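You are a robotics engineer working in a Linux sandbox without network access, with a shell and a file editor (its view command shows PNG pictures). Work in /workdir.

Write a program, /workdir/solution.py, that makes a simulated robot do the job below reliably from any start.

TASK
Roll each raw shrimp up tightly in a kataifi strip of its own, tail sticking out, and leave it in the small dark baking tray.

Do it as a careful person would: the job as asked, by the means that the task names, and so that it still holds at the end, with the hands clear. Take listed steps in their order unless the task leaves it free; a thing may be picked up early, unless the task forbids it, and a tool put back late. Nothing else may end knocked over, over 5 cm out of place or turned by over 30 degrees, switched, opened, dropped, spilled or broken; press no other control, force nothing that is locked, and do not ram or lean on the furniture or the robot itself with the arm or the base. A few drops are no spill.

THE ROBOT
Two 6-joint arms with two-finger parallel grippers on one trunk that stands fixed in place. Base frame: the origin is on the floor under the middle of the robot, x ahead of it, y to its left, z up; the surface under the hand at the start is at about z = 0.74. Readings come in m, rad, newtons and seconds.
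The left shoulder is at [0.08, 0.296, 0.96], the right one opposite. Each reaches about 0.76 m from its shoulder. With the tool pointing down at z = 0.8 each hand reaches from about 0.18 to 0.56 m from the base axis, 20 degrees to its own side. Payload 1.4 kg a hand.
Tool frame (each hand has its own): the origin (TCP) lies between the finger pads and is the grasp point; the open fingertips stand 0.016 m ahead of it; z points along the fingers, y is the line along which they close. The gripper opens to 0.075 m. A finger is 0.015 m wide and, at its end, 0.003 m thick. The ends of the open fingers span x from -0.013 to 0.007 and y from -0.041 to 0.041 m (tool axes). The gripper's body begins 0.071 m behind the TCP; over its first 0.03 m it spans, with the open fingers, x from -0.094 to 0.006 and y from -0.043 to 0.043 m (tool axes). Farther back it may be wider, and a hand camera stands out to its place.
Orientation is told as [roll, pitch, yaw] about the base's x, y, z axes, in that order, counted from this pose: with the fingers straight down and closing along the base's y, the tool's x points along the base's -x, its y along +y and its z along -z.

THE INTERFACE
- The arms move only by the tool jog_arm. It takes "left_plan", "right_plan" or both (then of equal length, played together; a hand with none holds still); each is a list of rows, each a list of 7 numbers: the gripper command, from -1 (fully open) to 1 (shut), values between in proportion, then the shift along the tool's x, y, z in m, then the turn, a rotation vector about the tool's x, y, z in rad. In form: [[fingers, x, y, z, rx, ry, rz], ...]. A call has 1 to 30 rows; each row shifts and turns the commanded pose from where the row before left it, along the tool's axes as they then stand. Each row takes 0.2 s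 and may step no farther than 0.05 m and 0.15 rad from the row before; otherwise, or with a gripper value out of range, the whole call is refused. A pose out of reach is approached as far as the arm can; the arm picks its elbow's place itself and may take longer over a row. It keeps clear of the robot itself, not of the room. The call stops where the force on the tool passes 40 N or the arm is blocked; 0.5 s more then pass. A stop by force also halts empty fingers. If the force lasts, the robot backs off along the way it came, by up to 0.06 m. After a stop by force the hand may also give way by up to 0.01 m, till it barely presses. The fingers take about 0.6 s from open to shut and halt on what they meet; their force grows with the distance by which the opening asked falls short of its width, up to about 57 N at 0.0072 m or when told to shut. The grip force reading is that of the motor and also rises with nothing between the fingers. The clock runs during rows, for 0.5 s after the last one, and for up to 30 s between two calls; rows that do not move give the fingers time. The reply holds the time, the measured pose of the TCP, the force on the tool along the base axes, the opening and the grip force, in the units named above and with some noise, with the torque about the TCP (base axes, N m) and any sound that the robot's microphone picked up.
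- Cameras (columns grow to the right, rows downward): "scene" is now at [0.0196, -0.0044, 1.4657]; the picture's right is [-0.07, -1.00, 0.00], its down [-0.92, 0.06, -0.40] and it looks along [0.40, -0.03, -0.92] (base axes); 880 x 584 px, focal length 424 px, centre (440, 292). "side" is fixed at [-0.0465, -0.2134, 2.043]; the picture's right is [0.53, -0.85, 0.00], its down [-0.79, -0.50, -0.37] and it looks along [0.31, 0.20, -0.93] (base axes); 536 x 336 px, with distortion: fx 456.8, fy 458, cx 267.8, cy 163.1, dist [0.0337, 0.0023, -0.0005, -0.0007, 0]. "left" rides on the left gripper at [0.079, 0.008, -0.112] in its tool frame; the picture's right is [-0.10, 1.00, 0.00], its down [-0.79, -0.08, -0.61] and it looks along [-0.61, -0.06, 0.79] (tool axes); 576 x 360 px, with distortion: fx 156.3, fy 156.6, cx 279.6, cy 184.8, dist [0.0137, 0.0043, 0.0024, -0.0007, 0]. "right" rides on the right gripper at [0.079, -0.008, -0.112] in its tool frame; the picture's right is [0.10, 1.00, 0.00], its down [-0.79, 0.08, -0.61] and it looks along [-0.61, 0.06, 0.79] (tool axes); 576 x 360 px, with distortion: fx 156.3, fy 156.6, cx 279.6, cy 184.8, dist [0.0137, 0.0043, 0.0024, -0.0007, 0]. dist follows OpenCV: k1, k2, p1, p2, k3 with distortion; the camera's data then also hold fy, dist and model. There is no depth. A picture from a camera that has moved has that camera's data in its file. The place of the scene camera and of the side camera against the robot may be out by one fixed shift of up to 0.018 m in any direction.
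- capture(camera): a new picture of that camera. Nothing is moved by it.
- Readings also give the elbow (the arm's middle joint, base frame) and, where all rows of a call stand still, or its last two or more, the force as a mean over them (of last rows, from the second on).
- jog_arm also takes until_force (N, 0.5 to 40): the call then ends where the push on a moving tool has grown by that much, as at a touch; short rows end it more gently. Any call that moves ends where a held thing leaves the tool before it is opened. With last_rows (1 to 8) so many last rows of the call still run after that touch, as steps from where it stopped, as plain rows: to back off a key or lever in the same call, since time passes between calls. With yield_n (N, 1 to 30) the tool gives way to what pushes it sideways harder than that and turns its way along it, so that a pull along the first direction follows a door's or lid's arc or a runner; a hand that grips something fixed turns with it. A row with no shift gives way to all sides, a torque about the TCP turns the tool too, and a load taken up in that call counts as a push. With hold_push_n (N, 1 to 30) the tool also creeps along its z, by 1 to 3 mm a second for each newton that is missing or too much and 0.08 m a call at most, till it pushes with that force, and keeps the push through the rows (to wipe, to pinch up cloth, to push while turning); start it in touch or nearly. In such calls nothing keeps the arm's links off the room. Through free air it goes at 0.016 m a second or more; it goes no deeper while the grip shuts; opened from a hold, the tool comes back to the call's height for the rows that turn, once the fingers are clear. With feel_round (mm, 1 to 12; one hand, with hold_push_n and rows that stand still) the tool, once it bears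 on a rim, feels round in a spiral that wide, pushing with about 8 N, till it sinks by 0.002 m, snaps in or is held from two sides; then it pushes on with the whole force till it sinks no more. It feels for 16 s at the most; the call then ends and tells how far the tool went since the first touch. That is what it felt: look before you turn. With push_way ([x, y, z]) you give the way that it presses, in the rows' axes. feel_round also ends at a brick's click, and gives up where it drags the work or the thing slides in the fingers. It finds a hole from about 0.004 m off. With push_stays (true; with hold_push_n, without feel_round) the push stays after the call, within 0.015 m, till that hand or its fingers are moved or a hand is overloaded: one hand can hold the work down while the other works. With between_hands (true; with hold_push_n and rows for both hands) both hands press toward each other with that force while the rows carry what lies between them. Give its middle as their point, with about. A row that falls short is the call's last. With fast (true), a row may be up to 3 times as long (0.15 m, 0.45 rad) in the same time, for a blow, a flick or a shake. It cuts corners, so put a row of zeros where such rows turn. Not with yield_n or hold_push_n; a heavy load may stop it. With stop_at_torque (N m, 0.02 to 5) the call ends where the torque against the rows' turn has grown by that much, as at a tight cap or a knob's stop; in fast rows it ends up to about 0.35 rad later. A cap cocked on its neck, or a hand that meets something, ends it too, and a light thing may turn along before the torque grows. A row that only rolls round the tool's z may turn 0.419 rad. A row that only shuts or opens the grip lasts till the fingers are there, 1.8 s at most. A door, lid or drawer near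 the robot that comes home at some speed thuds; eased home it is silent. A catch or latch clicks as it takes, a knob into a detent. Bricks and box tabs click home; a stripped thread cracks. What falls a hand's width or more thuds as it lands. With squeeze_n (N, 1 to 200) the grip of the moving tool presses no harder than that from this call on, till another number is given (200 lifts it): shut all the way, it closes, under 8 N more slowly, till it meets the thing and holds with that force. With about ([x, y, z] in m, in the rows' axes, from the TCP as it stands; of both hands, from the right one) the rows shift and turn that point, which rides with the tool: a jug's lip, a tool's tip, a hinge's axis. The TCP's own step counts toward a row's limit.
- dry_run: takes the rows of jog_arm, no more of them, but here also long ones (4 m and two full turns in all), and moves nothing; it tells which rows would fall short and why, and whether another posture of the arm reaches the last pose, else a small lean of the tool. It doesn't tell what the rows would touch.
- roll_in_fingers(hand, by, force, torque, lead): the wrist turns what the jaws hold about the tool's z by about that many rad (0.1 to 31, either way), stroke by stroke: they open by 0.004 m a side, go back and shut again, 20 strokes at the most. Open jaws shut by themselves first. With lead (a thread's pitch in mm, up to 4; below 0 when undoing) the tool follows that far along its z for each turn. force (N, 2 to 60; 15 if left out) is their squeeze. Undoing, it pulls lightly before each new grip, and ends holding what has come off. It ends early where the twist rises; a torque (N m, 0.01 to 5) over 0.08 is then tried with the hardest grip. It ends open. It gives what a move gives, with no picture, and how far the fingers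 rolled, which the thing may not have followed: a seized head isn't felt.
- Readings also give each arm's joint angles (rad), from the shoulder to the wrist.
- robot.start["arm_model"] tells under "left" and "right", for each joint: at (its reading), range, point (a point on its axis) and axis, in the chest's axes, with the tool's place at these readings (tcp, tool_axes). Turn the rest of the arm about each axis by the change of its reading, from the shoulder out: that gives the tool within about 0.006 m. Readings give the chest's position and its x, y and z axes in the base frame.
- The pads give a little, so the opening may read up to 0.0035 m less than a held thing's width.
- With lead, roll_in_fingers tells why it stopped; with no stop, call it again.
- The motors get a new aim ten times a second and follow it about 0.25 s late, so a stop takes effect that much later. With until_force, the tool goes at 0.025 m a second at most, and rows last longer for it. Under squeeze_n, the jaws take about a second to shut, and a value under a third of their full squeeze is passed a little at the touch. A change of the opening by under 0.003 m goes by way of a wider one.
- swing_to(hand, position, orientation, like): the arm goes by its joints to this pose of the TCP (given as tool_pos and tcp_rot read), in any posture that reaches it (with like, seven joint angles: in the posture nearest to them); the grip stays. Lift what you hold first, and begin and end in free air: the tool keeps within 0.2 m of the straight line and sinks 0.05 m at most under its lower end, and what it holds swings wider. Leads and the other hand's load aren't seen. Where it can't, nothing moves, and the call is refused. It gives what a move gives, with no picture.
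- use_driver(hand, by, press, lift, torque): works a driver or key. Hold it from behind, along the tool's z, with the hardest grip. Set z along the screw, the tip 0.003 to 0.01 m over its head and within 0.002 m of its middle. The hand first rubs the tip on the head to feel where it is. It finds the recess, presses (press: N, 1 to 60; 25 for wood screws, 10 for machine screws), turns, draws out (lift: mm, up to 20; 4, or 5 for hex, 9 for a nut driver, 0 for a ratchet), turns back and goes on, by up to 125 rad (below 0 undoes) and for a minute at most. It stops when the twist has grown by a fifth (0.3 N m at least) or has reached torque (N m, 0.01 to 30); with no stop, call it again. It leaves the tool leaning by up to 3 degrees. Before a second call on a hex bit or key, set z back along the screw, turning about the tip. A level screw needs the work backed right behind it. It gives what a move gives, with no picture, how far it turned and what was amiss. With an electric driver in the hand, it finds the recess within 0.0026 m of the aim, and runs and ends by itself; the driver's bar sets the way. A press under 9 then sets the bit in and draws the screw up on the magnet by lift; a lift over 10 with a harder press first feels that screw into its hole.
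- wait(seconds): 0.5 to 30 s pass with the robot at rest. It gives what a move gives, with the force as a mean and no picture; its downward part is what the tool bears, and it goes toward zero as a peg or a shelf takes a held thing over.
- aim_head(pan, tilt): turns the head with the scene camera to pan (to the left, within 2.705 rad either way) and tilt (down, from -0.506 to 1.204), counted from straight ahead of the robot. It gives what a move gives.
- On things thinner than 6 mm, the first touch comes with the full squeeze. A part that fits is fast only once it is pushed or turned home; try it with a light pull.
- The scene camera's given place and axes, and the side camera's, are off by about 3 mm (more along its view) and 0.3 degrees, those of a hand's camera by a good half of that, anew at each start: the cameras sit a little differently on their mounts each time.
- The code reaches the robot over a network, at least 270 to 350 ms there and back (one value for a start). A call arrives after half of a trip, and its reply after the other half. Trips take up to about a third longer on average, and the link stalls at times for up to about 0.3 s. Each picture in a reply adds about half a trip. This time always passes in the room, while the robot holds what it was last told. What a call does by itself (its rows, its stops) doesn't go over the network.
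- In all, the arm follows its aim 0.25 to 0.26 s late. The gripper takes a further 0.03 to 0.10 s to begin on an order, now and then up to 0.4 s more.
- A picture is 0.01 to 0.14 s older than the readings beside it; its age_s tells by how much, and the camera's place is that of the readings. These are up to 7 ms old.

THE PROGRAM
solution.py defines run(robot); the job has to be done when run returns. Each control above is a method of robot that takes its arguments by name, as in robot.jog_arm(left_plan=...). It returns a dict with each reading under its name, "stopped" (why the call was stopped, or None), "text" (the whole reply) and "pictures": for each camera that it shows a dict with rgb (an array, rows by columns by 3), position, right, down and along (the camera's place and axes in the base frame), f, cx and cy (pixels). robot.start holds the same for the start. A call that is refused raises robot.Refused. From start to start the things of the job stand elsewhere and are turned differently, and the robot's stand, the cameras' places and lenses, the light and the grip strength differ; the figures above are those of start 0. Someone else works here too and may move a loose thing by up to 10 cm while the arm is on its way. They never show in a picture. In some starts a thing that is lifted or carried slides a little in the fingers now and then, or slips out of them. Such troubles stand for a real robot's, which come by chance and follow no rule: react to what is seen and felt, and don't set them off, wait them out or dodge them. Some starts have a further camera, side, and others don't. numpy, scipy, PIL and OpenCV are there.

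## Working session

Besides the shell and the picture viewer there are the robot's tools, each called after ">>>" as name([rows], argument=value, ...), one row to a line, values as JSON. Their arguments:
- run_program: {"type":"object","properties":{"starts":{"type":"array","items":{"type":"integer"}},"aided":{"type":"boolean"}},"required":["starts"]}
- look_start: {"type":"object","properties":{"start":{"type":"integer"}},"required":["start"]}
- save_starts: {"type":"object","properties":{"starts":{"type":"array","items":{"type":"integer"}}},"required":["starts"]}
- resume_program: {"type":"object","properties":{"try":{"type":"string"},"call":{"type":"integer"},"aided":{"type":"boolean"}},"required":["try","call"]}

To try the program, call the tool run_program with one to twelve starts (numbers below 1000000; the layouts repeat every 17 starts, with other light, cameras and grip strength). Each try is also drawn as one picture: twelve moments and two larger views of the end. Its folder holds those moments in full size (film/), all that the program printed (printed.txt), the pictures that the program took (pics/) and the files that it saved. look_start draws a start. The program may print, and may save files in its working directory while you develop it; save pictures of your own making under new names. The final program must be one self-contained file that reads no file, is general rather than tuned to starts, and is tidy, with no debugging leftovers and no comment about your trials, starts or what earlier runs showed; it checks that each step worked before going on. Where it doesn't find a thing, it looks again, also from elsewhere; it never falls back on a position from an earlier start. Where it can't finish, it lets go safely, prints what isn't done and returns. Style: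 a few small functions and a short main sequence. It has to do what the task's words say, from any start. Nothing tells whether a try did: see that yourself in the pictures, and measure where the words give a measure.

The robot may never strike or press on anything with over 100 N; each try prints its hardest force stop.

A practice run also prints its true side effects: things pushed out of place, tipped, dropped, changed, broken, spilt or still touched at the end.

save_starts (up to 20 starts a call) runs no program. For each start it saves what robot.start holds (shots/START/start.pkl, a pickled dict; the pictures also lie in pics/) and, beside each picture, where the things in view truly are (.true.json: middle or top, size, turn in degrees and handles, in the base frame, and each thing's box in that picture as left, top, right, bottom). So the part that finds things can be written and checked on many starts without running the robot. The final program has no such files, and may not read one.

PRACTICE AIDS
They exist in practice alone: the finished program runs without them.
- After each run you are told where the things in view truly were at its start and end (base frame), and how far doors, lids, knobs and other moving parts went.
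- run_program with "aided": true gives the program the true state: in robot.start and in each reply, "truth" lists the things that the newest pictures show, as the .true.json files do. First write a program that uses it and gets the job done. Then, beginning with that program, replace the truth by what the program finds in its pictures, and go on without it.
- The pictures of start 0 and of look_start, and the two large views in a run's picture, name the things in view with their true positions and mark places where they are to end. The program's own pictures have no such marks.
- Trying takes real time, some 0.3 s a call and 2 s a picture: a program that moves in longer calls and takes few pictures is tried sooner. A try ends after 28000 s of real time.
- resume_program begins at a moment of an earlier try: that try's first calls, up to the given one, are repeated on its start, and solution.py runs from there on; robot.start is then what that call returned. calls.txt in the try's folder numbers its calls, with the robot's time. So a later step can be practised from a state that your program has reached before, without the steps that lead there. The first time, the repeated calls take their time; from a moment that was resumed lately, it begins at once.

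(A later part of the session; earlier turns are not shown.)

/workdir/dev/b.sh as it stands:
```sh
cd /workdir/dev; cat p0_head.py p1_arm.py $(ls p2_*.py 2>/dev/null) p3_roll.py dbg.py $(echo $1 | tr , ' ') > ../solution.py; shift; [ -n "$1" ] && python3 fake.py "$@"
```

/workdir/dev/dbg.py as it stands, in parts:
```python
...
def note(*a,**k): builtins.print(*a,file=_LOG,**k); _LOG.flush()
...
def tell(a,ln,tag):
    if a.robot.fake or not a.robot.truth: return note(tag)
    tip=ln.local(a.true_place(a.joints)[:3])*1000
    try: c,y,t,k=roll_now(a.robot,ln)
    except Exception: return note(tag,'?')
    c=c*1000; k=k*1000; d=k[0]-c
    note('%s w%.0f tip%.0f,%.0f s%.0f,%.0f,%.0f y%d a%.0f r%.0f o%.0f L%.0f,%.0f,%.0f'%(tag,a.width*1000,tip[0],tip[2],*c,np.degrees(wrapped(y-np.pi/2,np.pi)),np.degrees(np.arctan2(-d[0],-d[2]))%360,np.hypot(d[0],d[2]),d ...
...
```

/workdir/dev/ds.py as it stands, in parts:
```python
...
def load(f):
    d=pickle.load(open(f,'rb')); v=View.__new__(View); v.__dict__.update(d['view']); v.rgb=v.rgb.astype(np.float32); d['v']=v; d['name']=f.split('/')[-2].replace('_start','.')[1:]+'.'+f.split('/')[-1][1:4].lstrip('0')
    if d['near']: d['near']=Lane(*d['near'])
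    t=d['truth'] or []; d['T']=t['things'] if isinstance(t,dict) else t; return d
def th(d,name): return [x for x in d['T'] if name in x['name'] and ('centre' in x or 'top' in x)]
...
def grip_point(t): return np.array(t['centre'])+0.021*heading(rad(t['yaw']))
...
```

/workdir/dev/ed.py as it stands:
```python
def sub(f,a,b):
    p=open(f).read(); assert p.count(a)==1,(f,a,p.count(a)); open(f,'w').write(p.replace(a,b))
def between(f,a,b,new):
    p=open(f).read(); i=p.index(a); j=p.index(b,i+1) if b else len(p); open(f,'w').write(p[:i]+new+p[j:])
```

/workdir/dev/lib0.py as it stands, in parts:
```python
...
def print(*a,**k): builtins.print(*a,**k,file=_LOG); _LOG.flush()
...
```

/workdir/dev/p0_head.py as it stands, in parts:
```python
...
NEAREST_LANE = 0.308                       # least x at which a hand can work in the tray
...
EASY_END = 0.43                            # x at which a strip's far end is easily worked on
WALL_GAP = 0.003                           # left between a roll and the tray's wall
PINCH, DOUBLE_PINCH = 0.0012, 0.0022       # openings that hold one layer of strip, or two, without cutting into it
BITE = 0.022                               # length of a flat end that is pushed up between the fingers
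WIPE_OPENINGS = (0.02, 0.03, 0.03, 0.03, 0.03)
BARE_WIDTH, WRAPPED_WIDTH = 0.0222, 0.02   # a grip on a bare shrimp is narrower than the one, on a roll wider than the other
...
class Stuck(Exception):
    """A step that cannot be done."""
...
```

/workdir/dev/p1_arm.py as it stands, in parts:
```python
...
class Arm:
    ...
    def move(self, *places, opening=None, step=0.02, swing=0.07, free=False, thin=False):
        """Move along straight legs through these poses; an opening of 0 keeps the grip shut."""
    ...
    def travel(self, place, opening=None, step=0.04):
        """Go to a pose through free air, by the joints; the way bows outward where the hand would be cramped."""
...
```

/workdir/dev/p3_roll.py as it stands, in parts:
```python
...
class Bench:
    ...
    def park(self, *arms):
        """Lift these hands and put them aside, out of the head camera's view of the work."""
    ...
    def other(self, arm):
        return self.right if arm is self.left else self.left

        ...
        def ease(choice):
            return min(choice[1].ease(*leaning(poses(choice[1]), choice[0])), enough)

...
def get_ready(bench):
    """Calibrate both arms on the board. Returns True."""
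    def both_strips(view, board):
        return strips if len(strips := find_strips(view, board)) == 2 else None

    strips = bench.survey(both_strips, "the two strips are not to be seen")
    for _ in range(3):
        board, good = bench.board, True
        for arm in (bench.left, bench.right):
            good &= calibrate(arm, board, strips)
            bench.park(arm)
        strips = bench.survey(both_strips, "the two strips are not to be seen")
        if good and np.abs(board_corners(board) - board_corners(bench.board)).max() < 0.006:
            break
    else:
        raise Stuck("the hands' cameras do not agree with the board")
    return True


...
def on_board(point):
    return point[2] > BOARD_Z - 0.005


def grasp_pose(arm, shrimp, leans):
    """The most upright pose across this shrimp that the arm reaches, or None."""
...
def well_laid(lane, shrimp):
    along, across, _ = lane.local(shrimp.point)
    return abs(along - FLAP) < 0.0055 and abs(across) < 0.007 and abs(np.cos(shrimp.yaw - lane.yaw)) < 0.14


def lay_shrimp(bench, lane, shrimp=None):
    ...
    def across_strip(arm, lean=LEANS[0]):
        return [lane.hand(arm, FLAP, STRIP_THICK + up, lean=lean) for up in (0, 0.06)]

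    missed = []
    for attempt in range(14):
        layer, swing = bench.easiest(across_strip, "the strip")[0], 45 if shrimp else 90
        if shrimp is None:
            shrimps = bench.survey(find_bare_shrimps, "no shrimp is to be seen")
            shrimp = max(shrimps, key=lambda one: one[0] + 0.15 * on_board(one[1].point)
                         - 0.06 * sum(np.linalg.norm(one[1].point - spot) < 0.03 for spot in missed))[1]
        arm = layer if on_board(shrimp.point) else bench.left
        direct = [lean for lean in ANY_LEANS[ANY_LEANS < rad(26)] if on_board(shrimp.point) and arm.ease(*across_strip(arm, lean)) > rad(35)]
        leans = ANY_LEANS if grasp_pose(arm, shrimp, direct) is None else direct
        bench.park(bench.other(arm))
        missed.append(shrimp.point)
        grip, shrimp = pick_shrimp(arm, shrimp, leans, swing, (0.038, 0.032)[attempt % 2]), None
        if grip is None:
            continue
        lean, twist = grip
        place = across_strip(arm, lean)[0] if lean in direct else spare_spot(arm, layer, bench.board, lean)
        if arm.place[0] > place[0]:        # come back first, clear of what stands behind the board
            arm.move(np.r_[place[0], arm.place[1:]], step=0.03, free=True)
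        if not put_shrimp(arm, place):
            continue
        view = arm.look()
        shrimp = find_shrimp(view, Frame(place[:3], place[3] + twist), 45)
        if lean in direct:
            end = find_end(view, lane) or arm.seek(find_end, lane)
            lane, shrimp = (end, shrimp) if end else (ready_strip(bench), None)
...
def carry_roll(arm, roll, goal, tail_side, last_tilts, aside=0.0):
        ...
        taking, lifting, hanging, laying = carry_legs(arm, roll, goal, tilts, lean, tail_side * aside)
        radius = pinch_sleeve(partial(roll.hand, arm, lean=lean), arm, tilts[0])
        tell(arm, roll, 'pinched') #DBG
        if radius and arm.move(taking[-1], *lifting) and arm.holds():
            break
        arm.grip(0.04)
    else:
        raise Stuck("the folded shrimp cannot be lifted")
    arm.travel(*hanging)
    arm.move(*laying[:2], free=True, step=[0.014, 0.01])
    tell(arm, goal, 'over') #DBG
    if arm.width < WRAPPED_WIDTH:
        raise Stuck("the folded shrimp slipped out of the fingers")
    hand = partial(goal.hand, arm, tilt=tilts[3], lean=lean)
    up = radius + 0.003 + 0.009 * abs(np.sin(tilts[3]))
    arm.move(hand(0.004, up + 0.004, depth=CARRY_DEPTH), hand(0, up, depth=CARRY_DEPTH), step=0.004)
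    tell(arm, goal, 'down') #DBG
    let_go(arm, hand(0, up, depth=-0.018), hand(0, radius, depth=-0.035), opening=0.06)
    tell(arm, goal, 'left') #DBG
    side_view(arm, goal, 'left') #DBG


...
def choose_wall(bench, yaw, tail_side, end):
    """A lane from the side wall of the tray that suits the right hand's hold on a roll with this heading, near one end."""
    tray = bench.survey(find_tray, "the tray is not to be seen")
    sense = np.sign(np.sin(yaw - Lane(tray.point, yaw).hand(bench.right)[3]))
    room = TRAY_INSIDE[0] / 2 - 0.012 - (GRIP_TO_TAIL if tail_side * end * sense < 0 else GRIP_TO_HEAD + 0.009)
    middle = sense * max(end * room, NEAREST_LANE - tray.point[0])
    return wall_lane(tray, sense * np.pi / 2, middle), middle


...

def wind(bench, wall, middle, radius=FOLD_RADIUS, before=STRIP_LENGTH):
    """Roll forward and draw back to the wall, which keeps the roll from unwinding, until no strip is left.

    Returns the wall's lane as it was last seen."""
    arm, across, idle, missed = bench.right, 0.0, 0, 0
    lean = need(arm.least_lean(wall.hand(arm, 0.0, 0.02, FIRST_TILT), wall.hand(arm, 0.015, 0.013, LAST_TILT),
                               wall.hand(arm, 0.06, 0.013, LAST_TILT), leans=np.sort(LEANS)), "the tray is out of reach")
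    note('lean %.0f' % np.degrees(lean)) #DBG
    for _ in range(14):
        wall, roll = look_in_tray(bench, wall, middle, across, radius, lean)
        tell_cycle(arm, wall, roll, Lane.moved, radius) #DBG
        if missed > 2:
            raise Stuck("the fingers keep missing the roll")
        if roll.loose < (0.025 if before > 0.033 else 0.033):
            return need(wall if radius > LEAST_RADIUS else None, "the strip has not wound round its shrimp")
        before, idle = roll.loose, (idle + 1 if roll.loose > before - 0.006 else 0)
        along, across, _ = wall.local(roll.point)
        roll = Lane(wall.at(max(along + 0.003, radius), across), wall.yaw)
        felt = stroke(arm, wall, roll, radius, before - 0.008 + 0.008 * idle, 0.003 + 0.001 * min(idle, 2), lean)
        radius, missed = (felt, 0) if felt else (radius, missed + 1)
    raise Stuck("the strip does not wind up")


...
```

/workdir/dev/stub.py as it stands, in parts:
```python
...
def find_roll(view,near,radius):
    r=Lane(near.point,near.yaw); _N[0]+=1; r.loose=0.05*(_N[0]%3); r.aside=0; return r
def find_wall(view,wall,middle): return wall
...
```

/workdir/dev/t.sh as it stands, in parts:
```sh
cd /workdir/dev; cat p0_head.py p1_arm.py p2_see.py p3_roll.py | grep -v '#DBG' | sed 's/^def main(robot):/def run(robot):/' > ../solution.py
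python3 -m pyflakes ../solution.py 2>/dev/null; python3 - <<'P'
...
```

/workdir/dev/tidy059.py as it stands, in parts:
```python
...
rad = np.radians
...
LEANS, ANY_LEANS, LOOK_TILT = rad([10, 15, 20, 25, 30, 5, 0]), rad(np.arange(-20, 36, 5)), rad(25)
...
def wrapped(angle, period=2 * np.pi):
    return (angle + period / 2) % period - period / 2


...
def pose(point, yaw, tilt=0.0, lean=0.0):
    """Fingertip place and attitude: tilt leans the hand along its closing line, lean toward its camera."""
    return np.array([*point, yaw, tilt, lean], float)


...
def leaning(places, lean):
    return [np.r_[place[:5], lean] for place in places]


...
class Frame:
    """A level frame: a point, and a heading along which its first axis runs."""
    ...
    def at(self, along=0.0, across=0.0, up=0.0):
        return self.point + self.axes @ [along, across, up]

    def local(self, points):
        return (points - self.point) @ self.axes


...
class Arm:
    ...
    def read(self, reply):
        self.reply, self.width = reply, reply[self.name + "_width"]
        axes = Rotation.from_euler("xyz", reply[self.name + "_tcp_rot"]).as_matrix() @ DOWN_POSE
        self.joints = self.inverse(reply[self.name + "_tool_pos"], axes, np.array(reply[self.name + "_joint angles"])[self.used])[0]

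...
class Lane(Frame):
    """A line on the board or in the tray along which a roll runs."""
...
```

```bash
cd /workdir/dev; cat > /tmp/a.py <<'E'
exec(open('/workdir/dev/ds.py').read())
out={1:[], -1:[]}
for run in sorted(glob.glob('/workdir/runs/05[248]_start*')):
    seqs={}
    fs=sorted(glob.glob(run+'/d*_*.pkl')); fs=[f for f in fs if f.endswith('wall.pkl') or f.endswith('roll.pkl')]
    for f,g in zip(fs,fs[1:]):
        if not(f.endswith('wall.pkl') and g.endswith('roll.pkl')): continue
        d=load(f); e=load(g)
        if not d['found'] or not e['found'] or e['near'].point[2]>0.755: continue
        wall=Lane(*d['found']); middle=d['args'][0]; sense=int(np.sign(np.sin(wall.yaw)))
        try: tr=th(d,'tray')[0]
        except: continue
        T=Frame(tr.get('centre',tr.get('top')),wrapped(rad(tr['yaw']+90),np.pi))
        s=min(th(d,'raw'),key=lambda t:np.linalg.norm(grip_point(t)-wall.point)); x=T.local(grip_point(s))[0]
        want=middle*sense; seen=-sense*wall.local(e['found'][0])[1]
        tail=-np.sign(np.cos(rad(s['yaw'])))
        seqs.setdefault(sense,[]).append((1000*(x-want),1000*seen,tail,1000*want))
    for k,v in seqs.items(): out[k].append((run[-3:],v))
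for k in (1,-1):
    print('roll',k)
    for tail in (1,-1):
        V_=[v for n,v in out[k] if v[0][2]==tail and len(v)>2]
        for name,i in (('first',0),('second',1),('last',-1)):
            a=np.array([v[i][:2] for v in V_]); print(' tail',tail,name,'n',len(a),'true off %.1f+-%.1f seen off %.1f+-%.1f diff %.1f+-%.1f'%(a[:,0].mean(),a[:,0].std(),a[:,1].mean(),a[:,1].std(),(a[:,0]-a[:,1]).mean(),(a[:,0]-a[:,1]).std()))
E
python3 /tmp/a.py
```

```text
roll 1
 tail 1 first n 23 true off -0.4+-4.1 seen off 7.8+-3.9 diff -8.3+-3.6
 tail 1 second n 23 true off -4.6+-4.6 seen off 2.1+-3.4 diff -6.6+-5.4
 tail 1 last n 23 true off -11.2+-7.0 seen off -0.9+-4.5 diff -10.3+-7.1
 tail -1 first n 10 true off 0.8+-3.5 seen off 13.1+-2.5 diff -12.2+-2.9
 tail -1 second n 10 true off -6.7+-3.4 seen off -2.1+-3.5 diff -4.6+-4.1
 tail -1 last n 10 true off -13.5+-6.4 seen off 0.4+-7.0 diff -14.0+-7.2
roll -1
 tail 1 first n 10 true off -5.0+-5.3 seen off 2.6+-3.7 diff -7.6+-7.4
 tail 1 second n 10 true off -7.0+-7.2 seen off -0.1+-5.3 diff -6.9+-5.9
 tail 1 last n 10 true off -8.6+-10.7 seen off -6.1+-10.4 diff -2.5+-10.4
 tail -1 first n 23 true off -5.4+-3.7 seen off 4.3+-3.4 diff -9.7+-4.2
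 tail -1 second n 23 true off -9.2+-3.9 seen off -4.6+-4.9 diff -4.6+-3.8
 tail -1 last n 23 true off -12.5+-9.8 seen off -10.6+-12.6 diff -1.8+-18.4
```

```bash
cd /workdir/dev; mkdir -p old13; cp p?_*.py old13/; cat > /tmp/e.py <<'E'
exec(open('/workdir/dev/ed.py').read())
sub('p0_head.py',"WALL_GAP = 0.003                           # left between a roll and the tray's wall\n",
"WALL_GAP = 0.003                           # left between a roll and the tray's wall\nCREEP = 0.008                              # by which a roll works its way toward the robot as it is wound\n")
sub('p3_roll.py',"middle = sense * max(end * room, NEAREST_LANE - tray.point[0])","middle = sense * max(end * room + CREEP, NEAREST_LANE - tray.point[0])")
sub('p3_roll.py',"        if roll.loose < (0.025 if before > 0.033 else 0.033):\n","        if wound_up(roll.loose, before):\n")
sub('p3_roll.py',"def wind(bench, wall,",'''def wound_up(loose, before):
    """Whether no strip is left. A short end hides under the roll, so it also counts how much there was a stroke ago."""
    return loose < 0.033 if before < 0.033 else loose < 0.022 and before < 0.055


def wind(bench, wall,''')
sub('p3_roll.py','''    arm.travel(*hanging)
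    arm.move(*laying[:2], free=True, step=[0.014, 0.01])
    tell(arm, goal, 'over') #DBG
    if arm.width < WRAPPED_WIDTH:
        raise Stuck("the folded shrimp slipped out of the fingers")
''','''    for _ in range(3):
        if arm.travel(*hanging):
            break
    if arm.width < WRAPPED_WIDTH:
        raise Stuck("the folded shrimp slipped out of the fingers")
    arm.move(*laying[:2], free=True, step=[0.014, 0.01], thin=True)
    tell(arm, goal, 'over') #DBG
    if arm.width < WRAPPED_WIDTH:          # it has slipped out over its goal, where the next step looks for it
        return
''')
E
python3 /tmp/e.py; sed -n '/^def carry_roll/,/^def hand_over/p' p3_roll.py; sed -n '/def follow/,/def move/p' p1_arm.py
```

```text
def carry_roll(arm, roll, goal, tail_side, last_tilts, aside=0.0):
    """Take the folded shrimp by its sleeve and set it down at the start of the goal lane, with its loose end laid out."""
    tilts, lean, _ = need(plan_carry(arm, roll, goal, last_tilts), "the roll cannot be carried within reach")
    goal = Lane(goal.at(across=tail_side * TAILWARD), goal.yaw)
    behind = roll.hand(arm, -0.03, 0, tilts[0], lean=lean)
    arm.travel(raised(behind, 0.06), 0.004)
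    roll.point[2] = arm.feel(behind)
    note('carry', arm.name, np.degrees([*tilts, lean]).round(), 'floor %.1f' % (1000 * (roll.point[2] - BOARD_Z))) #DBG
    arm.move(raised(behind, 0.045))
    for _ in range(4):
        arm.move(roll.hand(arm, 0, 0.06, tilts[0], lean=lean), opening=OPEN, free=True)
        roll = need(arm.seek(find_roll, roll, FOLD_RADIUS), "the folded shrimp is not to be seen")
        roll.point = roll.at(across=tail_side * TAILWARD)
        taking, lifting, hanging, laying = carry_legs(arm, roll, goal, tilts, lean, tail_side * aside)
        radius = pinch_sleeve(partial(roll.hand, arm, lean=lean), arm, tilts[0])
        tell(arm, roll, 'pinched') #DBG
        if radius and arm.move(taking[-1], *lifting) and arm.holds():
            break
        arm.grip(0.04)
    else:
        raise Stuck("the folded shrimp cannot be lifted")
    for _ in range(3):
        if arm.travel(*hanging):
            break
    if arm.width < WRAPPED_WIDTH:
        raise Stuck("the folded shrimp slipped out of the fingers")
    arm.move(*laying[:2], free=True, step=[0.014, 0.01], thin=True)
    tell(arm, goal, 'over') #DBG
    if arm.width < WRAPPED_WIDTH:          # it has slipped out over its goal, where the next step looks for it
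        return
    hand = partial(goal.hand, arm, tilt=tilts[3], lean=lean)
    up = radius + 0.003 + 0.009 * abs(np.sin(tilts[3]))
    arm.move(hand(0.004, up + 0.004, depth=CARRY_DEPTH), hand(0, up, depth=CARRY_DEPTH), step=0.004)
    tell(arm, goal, 'down') #DBG
    let_go(arm, hand(0, up, depth=-0.018), hand(0, radius, depth=-0.035), opening=0.06)
    tell(arm, goal, 'left') #DBG
    side_view(arm, goal, 'left') #DBG


def hand_over(bench, roll, seat, tail_side):
    def follow(self, goals, widths, free, thin=False):
        """Play these joint goals and openings, one for each row. True if nothing stopped the arm.

        A thin thing shifts in the fingers without being lost, so a stop for that reason does not end the move."""
        self.opening, place, first = widths[-1], self.place, 0
        while first < len(goals) - 1:
            count, before = 28, (self.aim, self.going)
            while len(rows := self.rows(goals[first:first + count + 1], widths[first:first + count + 1])) > 30:
                count, (self.aim, self.going) = count - 1, before
            if not self.play(rows):
                if not (thin and "left the tool" in (self.reply["stopped"] or "")):
                    return False
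                count = 1 + np.abs(goals[first:first + count] - self.joints).sum(1).argmin()
            first += count
        self.goal, self.place = goals[-1], place
        if free:
            self.sag = np.clip(self.sag + 0.25 * np.clip(self.goal - self.joints, -0.02, 0.02), -0.05, 0.05)
        return True

    def move(self, *places, opening=None, step=0.02, swing=0.07, free=False, thin=False):
```

```bash
cd /workdir/dev; sed -i 's/arm.move(\*laying\[:2\], free=True, step=\[0.014, 0.01\], thin=True)/arm.move(*laying[:2], free=True, step=[0.014, 0.01])/' p3_roll.py; sh b.sh v3.py,stub.py $(seq 0 16) 2>&1 | grep -v "^Not done.*has not wound" | sed -E 's/ z[0-9]+ w210 w210//g; s/\|held[^|]*\|wrapped[^|]*//g; s/\|STUCK the strip has not wound round its shrimp/ ##/g; s/p [LR] \[[^]]*\]( 10)?\|//g; s/draw[^|]*\|//g' | cut -c1-250; sh b.sh v3.py
```

```text
Not done: roll 1, since the strip does not wind up
Not done: roll 2, since the strip does not wind up
== 0 time 824 c R [-15  0  0 42 10]|STUCK the strip does not wind up|c L [-15 -15 -35 -10 10]|c R [-15  0  0 42 10]|STUCK the strip does not wind up  
Not done: roll 1, since the strip does not wind up
Not done: roll 2, since the strip does not wind up
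== 1 time 874 c R [-15  0  0 42 10]|STUCK the strip does not wind up|c L [-10  0 -35 -10 10]|c R [ 0 0 0 42 15]|STUCK the strip does not wind up  
Not done: roll 1, since the strip does not wind up
Not done: roll 2, since the strip does not wind up
== 2 time 873 c R [-15 -15  0 42 10]|STUCK the strip does not wind up|c L [ -5  0 -35 -10 20]|c R [-15 -15 -35 35 15]|STUCK the strip does not wind up  
Not done: roll 1, since the strip does not wind up
Not done: roll 2, since the strip does not wind up
== 3 time 824 c R [-15 -15  0 42 10]|STUCK the strip does not wind up|c L [-15  0 -20 -10 10]|c R [-15  0  0 42 10]|STUCK the strip does not wind up  
Not done: roll 1, since the strip does not wind up
Not done: roll 2, since the strip does not wind up
== 4 time 831 c R [-15  0  0 42 10]|STUCK the strip does not wind up|c L [-15  0 -20 -10 10]|c R [-15  0  0 42 10]|STUCK the strip does not wind up  
Not done: roll 1, since the strip does not wind up
Not done: roll 2, since the strip does not wind up
== 5 time 850 c R [-15 -15  0 42 10]|STUCK the strip does not wind up|c L [-15  0 -35 -10 10]|c R [-15  0 -20 42 10]|STUCK the strip does not wind up  
Not done: roll 1, since the strip does not wind up
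Not done: roll 2, since the strip does not wind up
== 6 time 880 c R [-15 -15  0 42 10]|STUCK the strip does not wind up|c L [-15  0 -35 -10 10]|c R [-15 -15 -20 42 10]|STUCK the strip does not wind up  
Not done: roll 1, since the strip does not wind up
Not done: roll 2, since the strip does not wind up
== 7 time 873 c R [-15 -15  0 42 10]|STUCK the strip does not wind up|c L [-10  0 -35 -10 10]|c R [-15  0 -35 35 15]|STUCK the strip does not wind up  
Not done: roll 1, since the strip does not wind up
Not done: roll 2, since the strip does not wind up
== 8 time 875 c R [-15 -15  0 42 10]|STUCK the strip does not wind up|c L [-15  0 -35 -10 10]|c R [-15 -15  0 42 10]|STUCK the strip does not wind up  
Not done: roll 1, since the strip does not wind up
Not done: roll 2, since the strip does not wind up
== 9 time 877 c R [-15 -15  0 42 10]|STUCK the strip does not wind up|c L [-15  0 -35 -10 10]|c R [-15 -15  0 42 10]|STUCK the strip does not wind up  
Not done: roll 1, since the strip does not wind up
Not done: roll 2, since the strip does not wind up
== 10 time 828 c R [-15 -15  0 42 10]|STUCK the strip does not wind up|c L [-15  0 -35 -10 10]|c R [-15 -15  0 42 10]|STUCK the strip does not wind up  
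Not done: roll 1, since the strip does not wind up
Not done: roll 2, since the strip does not wind up
== 11 time 880 c R [-15 -15  0 42 10]|STUCK the strip does not wind up|c L [-15 -15 -35 -10 10]|c R [-15 -15  0 42 10]|STUCK the strip does not wind up  
Not done: roll 1, since the strip does not wind up
Not done: roll 2, since the strip does not wind up
== 12 time 861 c R [-10  0  0 42 10]|STUCK the strip does not wind up|c L [-15 -15 -20 -10 10]|c R [ 0 0 0 42 10]|STUCK the strip does not wind up  
Not done: roll 1, since the strip does not wind up
Not done: roll 2, since the strip does not wind up
== 13 time 812 c R [ 0 20 0 42 10]|STUCK the strip does not wind up|c L [-15  0 -20 -10 10]|c R [-5 0 0 42 10]|STUCK the strip does not wind up  
Not done: roll 1, since the strip does not wind up
Not done: roll 2, since the strip does not wind up
== 14 time 830 c R [-15  0  0 42 10]|STUCK the strip does not wind up|c L [-15 -15 -35 -10 10]|c R [-15 -15  0 42 10]|STUCK the strip does not wind up  
Not done: roll 1, since the strip does not wind up
Not done: roll 2, since the strip does not wind up
== 15 time 876 c R [-15 -15  0 42 10]|STUCK the strip does not wind up|c L [-15 -15 -35 -10 10]|c R [-15  0 -20 42 15]|STUCK the strip does not wind up  
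Not done: roll 1, since the strip does not wind up
Not done: roll 2, since the strip does not wind up
== 16 time 830 c R [-15 -15  0 42 10]|STUCK the strip does not wind up|c L [-15 -15 -35 -10 10]|c R [-15  0  0 42 10]|STUCK the strip does not wind up  
```

```bash
cd /workdir/dev; sed -i 's/r.loose=0.05\*(_N\[0\]%3)/r.loose=0.0/' stub.py; cat >> stub.py <<'E'
LEAST_RADIUS=0
_cw=choose_wall
def choose_wall(bench,yaw,tail_side,end): return _cw(bench,yaw,int(os.environ.get('TS',tail_side)),end)
E
sh b.sh v3.py,stub.py; for ts in 1 -1; do for sd in 1 2 3; do (mkdir -p /tmp/f$ts$sd; sed "s#/tmp/f'#/tmp/f$ts$sd'#g" fake.py > /tmp/fake$ts$sd.py; TS=$ts SEED=$sd python3 /tmp/fake$ts$sd.py 1 2 7 15 16 12 2>&1 | sed -E 's/ z[0-9]+ w210 w210//g; s/\|held[^|]*\|wrapped[^|]*//g; s/p [LR] \[[^]]*\]( 10)?\|//g; s/draw[^|]*\|//g; s/time [0-9]+//' | cut -c1-200 > /tmp/o$ts$sd.txt) & done; done; wait; cat /tmp/o1?.txt /tmp/o-1?.txt | grep -v "== 1[26] .*42 10\] *$"; sh b.sh v3.py
```

```text
== 1  c R [-10  0  0 42 10]|c L [-10  0 -35 -10 20]|c R [ 0  0 -20 42 15]  
== 2  c R [-15  0  0 42 10]|c L [-10  0 -35 -10 20]|c R [-15  0 -35 35 15]  
== 7  c R [-15  0  0 42 10]|c L [-10  0 -35 -10 20]|c R [-15  0 -35 35 15]  
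== 15  c R [-15  0  0 42 10]|c L [-15  0 -35 -10 15]|c R [-15  0 -35 42 10]  
== 1  c R [ -5  0 -20 42 10]|c L [-10  0 -35 -10 20]|c R [-5 0 0 42 20]  
== 2  c R [-15 -15  0 42 10]|c L [-10  0 -35 -10 10]|c R [-10  0 -20 42 10]  
== 7  c R [-15  0  0 42 10]|c L [-15 -15 -35 -10 20]|c R [-15  0 -35 35 10]  
== 15  c R [-15  0  0 42 10]|c L [-15  0 -35 -10 15]|c R [-15  0 -35 42 10]  
Not done: roll 1, since no spot on the board is within reach
== 1  STUCK no spot on the board is within reach|c L [-10  0 -35 -10 20]|c R [ 0 0 0 42 20]  
== 2  c R [-15 -15  0 42 10]|c L [-10  0 -35 -10 10]|c R [-15 -15 -20 42 10]  
== 7  c R [-15  0  0 42 10]|c L [-15  0 -35 -10 20]|c R [-15  0 -35 28 10]  
== 15  c R [-15  0  0 42 10]|c L [-15  0 -35 -10 10]|c R [-15  0 -35 42 10]  
== 1  c R [-10  0  0 42 10]|c L [-10  0 -35 -10 20]|c R [ 0  0 -35 42 15]  
== 2  c R [-15  0  0 42 10]|c L [-10  0 -35 -10 20]|c R [-15 -15 -35 28 20]  
== 7  c R [-15  0  0 42 10]|c L [-10  0 -35 -10 20]|c R [-15 -15 -35 28 20]  
== 15  c R [-15  0  0 42 10]|c L [-15  0 -35 -10 10]|c R [-15  0 -20 42 20]  
== 1  c R [-5 0 0 42 10]|c L [-10  0 -35 -10 20]|c R [ -5  0 -35 42 20]  
== 2  c R [-15 -15  0 42 10]|c L [-10  0 -35 -10 10]|c R [-10  0 -35 42 10]  
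== 7  c R [-15  0  0 42 10]|c L [-15 -15 -35 -10 15]|c R [-15  0 -20 42 20]  
== 15  c R [-15  0  0 42 10]|c L [-15  0 -35 -10 10]|c R [-15  0 -20 42 20]  
Not done: roll 1, since no spot on the board is within reach
== 1  STUCK no spot on the board is within reach|c L [-10  0 -35 -10 20]|c R [ 0  0 -20 42 20]  
== 2  c R [-15 -15  0 42 10]|c L [-10  0 -35 -10 10]|c R [-15 -15 -35 42 10]  
== 7  c R [-15  0  0 42 10]|c L [-15  0 -35 -10 15]|c R [-15  0 -35 42 20]  
== 15  c R [-15  0  0 42 10]|c L [-15  0 -35 -10 10]|c R [-15  0 -20 42 20]  
```

```bash
cd /workdir/dev; cat > xs.py <<'E'
_ss=spare_spot
def spare_spot(arm,layer,board,lean):
    try: p=_ss(arm,layer,board,lean)
    except Stuck: p=None
    print('spot',arm.name,layer.name,round(np.degrees(lean)),p is not None and ((board.local(p[:3])[:2]*1000).round(),round(np.degrees(p[3])),round(np.degrees(arm.ease(p))),round(np.degrees(max(layer.ease(*leaning([p],l)) for l in LEANS)))))
    if p is None:
        for l in (-10,0,10,20,30):
            print(l,[[round(np.degrees(arm.ease(pose(board.at(a,c),board.yaw+f,0,rad(l))))) for a in (-0.09,-0.06,-0.03)] for c in (0,0.115) for f in (0,np.pi)])
        raise Stuck('x')
    return p
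E
sh b.sh v3.py,stub.py,xs.py; SEED=3 python3 fake.py 1 | cut -c1-200; sed -n '/^def spare_spot/,/^def well_laid/p' p3_roll.py
```

```text
spot left right 10 False
-10 [[0, 0, 0], [0, 0, 0], [36, 0, 0], [0, 0, 0]]
0 [[0, 0, 0], [0, 0, 0], [48, 47, 0], [0, 0, 0]]
10 [[46, 0, 0], [0, 0, 0], [48, 48, 48], [0, 0, 0]]
20 [[48, 48, 36], [0, 0, 0], [48, 48, 48], [0, 0, 0]]
30 [[48, 48, 48], [0, 0, 0], [48, 48, 48], [0, 0, 0]]
Not done: roll 1, since x
spot left left 10 (array([-60., 115.]), 1, 48, 48)
== 1 time 306 draw R by 108 W30 [-30 91 30  5]|p L [-88  0 10] z78 w210 w210|STUCK x|draw L by 109 W30 [-30 -89 -30  5]|p L [46 0 10] z87 w210 w210|p L [ 1 0 10] 10 z45 w210 w210|held L -6 25 over0 W3
def spare_spot(arm, layer, board, lean):
    """A pose on the board in which one arm can leave a shrimp for the other, or for another grip."""
    places = [pose(board.at(along, across), board.yaw, 0, lean) for across in (0.0, 0.115) for along in (-0.06, -0.03, 0.0, 0.03)]
    place = max(places, key=lambda place: min(arm.ease(place), max(map(layer.ease, leaning([place], LEANS[0]) + leaning([place], LEANS[2])))))
    return need(place if arm.reaches(place) else None, "no spot on the board is within reach")


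def well_laid(lane, shrimp):
```

```bash
cd /workdir/dev; cat > /tmp/e.py <<'E'
exec(open('/workdir/dev/ed.py').read())
between('p3_roll.py',"def spare_spot(","def well_laid(",'''def spare_spot(arm, layer, board, lean):
    """The pose on the board in which one arm best leaves a shrimp for the laying arm, and the ease of both with it."""
    def ease(place):
        taking = max(layer.ease(*leaning([place], other)) for other in LEANS[:3:2])
        return min(arm.ease(place), max(taking, rad(1)))

    places = [pose(board.at(along, across), board.yaw, 0, lean) for across in (0.0, 0.115) for along in (-0.06, -0.03, 0.0, 0.03, -0.085)]
    place = max(places, key=ease)
    return place, ease(place)


''')
between('p3_roll.py',"        arm = layer if on_board(shrimp.point) else bench.left\n","        bench.park(bench.other(arm))\n        missed.append",
'''        arm = layer if on_board(shrimp.point) and grasp_pose(layer, shrimp, ANY_LEANS) is not None else bench.left
        direct = [lean for lean in ANY_LEANS[ANY_LEANS < rad(26)] if on_board(shrimp.point) and arm.ease(*across_strip(arm, lean)) > rad(35)]
        leans = direct
        for least in rad([35, 0]):
            if grasp_pose(arm, shrimp, leans) is None:
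                leans = [lean for lean in ANY_LEANS if spare_spot(arm, layer, bench.board, lean)[1] > least]
''')
sub('p3_roll.py',"else spare_spot(arm, layer, bench.board, lean)\n","else spare_spot(arm, layer, bench.board, lean)[0]\n")
E
python3 /tmp/e.py; sed -n '/^def spare_spot/,/^# ---/p' p3_roll.py; cat > xs.py <<'E'
_ps=put_shrimp
def put_shrimp(arm,place):
    note('pick>',arm.name[0],(SB[0].board.local(place[:3])[:2]*1000).round(),round(np.degrees(arm.ease(place)))); return _ps(arm,place)
SB=[]; _gr=get_ready
def get_ready(b): SB.append(b); return _gr(b)
def carry_roll(*a): pass
def wind(*a): return a[1]
def fold_flap(b,lane,s): return lane
E
sh b.sh v3.py,stub.py,xs.py; time (for sd in 1 2 3 4; do (sed "s#/tmp/f'#/tmp/f$sd'#g" fake.py > /tmp/fake$sd.py; SEED=$sd python3 /tmp/fake$sd.py $(seq 0 16) 2>&1 | sed -E 's/ z[0-9]+ w210 w210//g;  s/draw[^|]*\|//g; s/time [0-9]+//; s/p> [lr]//g; s/ 10\|/|/g' | cut -c1-200 > /tmp/o$sd.txt) & done; wait); cat /tmp/o3.txt; grep -h "Not done\|STUCK\|FAR\|Err" /tmp/o[1-4].txt; grep -h "== [127] \|== 15" /tmp/o[124].txt
```

```text
def spare_spot(arm, layer, board, lean):
    """The pose on the board in which one arm best leaves a shrimp for the laying arm, and the ease of both with it."""
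    def ease(place):
        taking = max(layer.ease(*leaning([place], other)) for other in LEANS[:3:2])
        return min(arm.ease(place), max(taking, rad(1)))

    places = [pose(board.at(along, across), board.yaw, 0, lean) for across in (0.0, 0.115) for along in (-0.06, -0.03, 0.0, 0.03, -0.085)]
    place = max(places, key=ease)
    return place, ease(place)


def well_laid(lane, shrimp):
    along, across, _ = lane.local(shrimp.point)
    return abs(along - FLAP) < 0.0055 and abs(across) < 0.007 and abs(np.cos(shrimp.yaw - lane.yaw)) < 0.14


def lay_shrimp(bench, lane, shrimp=None):
    """Lay a shrimp across the strip, a flap's length from its end. Returns the lane and the shrimp as they then lie.

    A shrimp from the dish is first put on the bare board, where it can be gripped truly."""
    def across_strip(arm, lean=LEANS[0]):
        return [lane.hand(arm, FLAP, STRIP_THICK + up, lean=lean) for up in (0, 0.06)]

    missed = []
    for attempt in range(14):
        layer, swing = bench.easiest(across_strip, "the strip")[0], 45 if shrimp else 90
        if shrimp is None:
            shrimps = bench.survey(find_bare_shrimps, "no shrimp is to be seen")
            shrimp = max(shrimps, key=lambda one: one[0] + 0.15 * on_board(one[1].point)
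                         - 0.06 * sum(np.linalg.norm(one[1].point - spot) < 0.03 for spot in missed))[1]
        arm = layer if on_board(shrimp.point) and grasp_pose(layer, shrimp, ANY_LEANS) is not None else bench.left
        direct = [lean for lean in ANY_LEANS[ANY_LEANS < rad(26)] if on_board(shrimp.point) and arm.ease(*across_strip(arm, lean)) > rad(35)]
        leans = direct
        for least in rad([35, 0]):
            if grasp_pose(arm, shrimp, leans) is None:
                leans = [lean for lean in ANY_LEANS if spare_spot(arm, layer, bench.board, lean)[1] > least]
        bench.park(bench.other(arm))
        missed.append(shrimp.point)
        grip, shrimp = pick_shrimp(arm, shrimp, leans, swing, (0.038, 0.032)[attempt % 2]), None
        if grip is None:
            continue
        lean, twist = grip
        place = across_strip(arm, lean)[0] if lean in direct else spare_spot(arm, layer, bench.board, lean)[0]
        if arm.place[0] > place[0]:        # come back first, clear of what stands behind the board
            arm.move(np.r_[place[0], arm.place[1:]], step=0.03, free=True)
        if not put_shrimp(arm, place):
            continue
        view = arm.look()
        shrimp = find_shrimp(view, Frame(place[:3], place[3] + twist), 45)
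        if lean in direct:
            end = find_end(view, lane) or arm.seek(find_end, lane)
            lane, shrimp = (end, shrimp) if end else (ready_strip(bench), None)
            tell(arm, lane, 'laid %s' % (shrimp and (lane.local(shrimp.point)[:2] * 1000).round())) #DBG
            if shrimp and well_laid(lane, shrimp):
                return lane, shrimp
    raise Stuck("the shrimp will not lie across its strip")


# ---------------------------------------------------------------- folding the flap over it
== 0  p L [-34  0 10]| [-60 -0] 48|p R [-1 0 10]| [ 10 -64] 48|p L [-76  0 10]| [-60 -0] 48|p L [-1 0 10]| [10 65] 48  
== 1  p L [-88  0 10]| [-85  0] 43|p R [ 1 0 10]| [-100 -63] 48|p L [46 0 10]| [-60 115] 48|p L [ 1 0 10]| [-100  66] 48  
== 2  p L [17 0 10]| [-85 -0] 48|p R [-3 0 10]| [-100 -65] 48|p L [44 0 35]| [-60  0] 48|p R [-3 0 10]| [-100  64] 48  
== 3  p L [-41  0 -5]| [-60 -0] 48|p R [-5 0 10]| [ 9 -63] 48|p L [-84  0 10]| [-60 -0] 48|p L [-5 0 10]| [ 9 66] 48  
== 4  p L [-66  0 10]| [-60 -0] 48|p R [-3 0 10]| [ 10 -64] 48|p L [90 0 10]| [-60 -0] 48|p L [-3 0 10]| [10 66] 48  
== 5  p L [-42  0 10]| [-60  0] 48|p R [-10  0 10]| [ 10 -64] 48|p L [73 0 10]| [-60  0] 48|p L [-10  0 10]| [-56 64] 48  
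== 6  p L [86 0 10]| [-60  0] 48|p R [ 2 0 10]| [-64 -64] 48|p L [80 0 10]| [-60  0] 48|p R [ 2 0 10]| [-60 66] 48  
== 7  p L [-45  0 10]| [-60  0] 48|p R [-5 0 10]| [-100 -65] 48|p L [22 0 10]| [-60  0] 48|p R [-5 0 10]| [-100  64] 48  
== 8  p L [37 0 10]| [-60  0] 48|p R [ 2 0 10]| [-48 -65] 48|p L [58 0 10]| [-60  0] 48|p R [ 2 0 10]| [-44 65] 48  
== 9  p L [89 0 10]| [-60  0] 48|p R [ 0 0 10]| [-49 -64] 48|p L [84 0 10]| [-60  0] 48|p R [ 0 0 10]| [-49 65] 48  
== 10  p L [-62  0 10]| [-60 -0] 48|p R [ 4 0 10]| [ 9 -64] 48|p L [73 10 10]| [-60 -0] 48|p L [ 4 0 10]| [ 9 65] 48  
== 11  p L [-66  0 10]| [-60 -0] 48|p R [10 0 10]| [-85 -64] 48|p L [19 0 10]| [-60 -0] 48|p R [10 0 10]| [-62 65] 48  
== 12  p L [84 0 10]| [-60  0] 48|p L [-1 0 10]| [-87 -66] 48|p L [56 0 10]| [-60  0] 48|p L [-1 0 10]| [-89 63] 48  
== 13  p L [-42  0 10]| [-60 -0] 48|p L [-2 0 10]| [ 9 -65] 48|p L [-85  0 10]| [-60 -0] 48|p L [-2 0 10]| [10 65] 48  
== 14  p L [-36  0 10]| [-60 -0] 48|p R [ 4 0 10]| [ 9 -65] 48|p L [-67  0 10]| [-60 -0] 48|p L [ 4 0 10]| [ 9 65] 48  
== 15  p L [48 0 10]| [-60  0] 48|p R [ 2 0 10]| [-100 -64] 48|p L [66 20 10]| [-60  0] 48|p L [ 2 0 10]| [-100  65] 48  
== 16  p L [-79 10 10]| [-60  0] 48|p R [-1 0 10]| [ 9 -64] 48|p L [-69  0 10]| [-60  0] 48|p L [-1 0 10]| [ 9 65] 48  
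== 1  p L [-88  0 10]| [-85 115] 48|p R [ 1 0 20]| [-100 -63] 48|p L [46 0 10]| [-60 115] 48|p L [ 1 0 10]| [-100  66] 48  
== 2  p L [17 0 10]| [-60 115] 48|p R [-3 0 10]| [-100 -65] 48|p L [44 10 20]| [-85 -0] 48|p R [-3 0 10]| [-100  64] 48  
== 7  p L [-45  0 10]| [-60 115] 48|p R [-5 0 10]| [-100 -65] 48|p L [22 0 10]| [-60 115] 48|p R [-5 0 10]| [-100  64] 48  
== 15  p L [48 0 10]| [-60  0] 48|p R [ 2 0 10]| [-100 -64] 48|p L [66 20 10]| [-60  0] 48|p L [ 2 0 10]| [-100  65] 48  
== 1  p L [-88  0 10]| [-85  0] 48|p R [ 1 0 10]| [-100 -63] 48|p L [46 0 10]| [-85  0] 48|p L [ 1 0 10]| [-100  66] 48  
== 2  p L [17 0 10]| [-85 -0] 48|p R [-3 0 10]| [-100 -65] 48|p L [44 0 35]| [-60  0] 48|p R [-3 0 10]| [-100  64] 48  
== 7  p L [-45  0 10]| [-60  0] 48|p R [-5 0 10]| [-100 -65] 48|p L [22 0 10]| [-60  0] 48|p R [-5 0 10]| [-100  64] 48  
== 15  p L [48 0 10]| [-60  0] 48|p R [ 2 0 10]| [-100 -64] 48|p L [66 20 10]| [-60  0] 48|p L [ 2 0 10]| [-100  65] 48  
== 1  p L [-88  0 10]| [-85  0] 48|p R [ 1 0 10]| [-100 -63] 48|p L [46 0 10]| [-85  0] 48|p L [ 1 0 10]| [-100  66] 48  
== 2  p L [17 0 10]| [-60 115] 48|p R [-3 0 10]| [-100 -65] 48|p L [44 20 25]| [-60  0] 48|p R [-3 0 10]| [-100  64] 48  
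== 7  p L [-45  0 10]| [-60 115] 48|p R [-5 0 10]| [-100 -65] 48|p L [22 0 10]| [-60 115] 48|p R [-5 0 10]| [-100  64] 48  
== 15  p L [48 0 10]| [-60  0] 48|p R [ 2 0 10]| [-100 -64] 48|p L [66 20 10]| [-60  0] 48|p L [ 2 0 10]| [-100  65] 48  
real	1m52.639s
user	3m42.099s
sys	0m0.825s
```

```bash
cd /workdir/dev; sh b.sh v3.py
```

```text
(no output)
```

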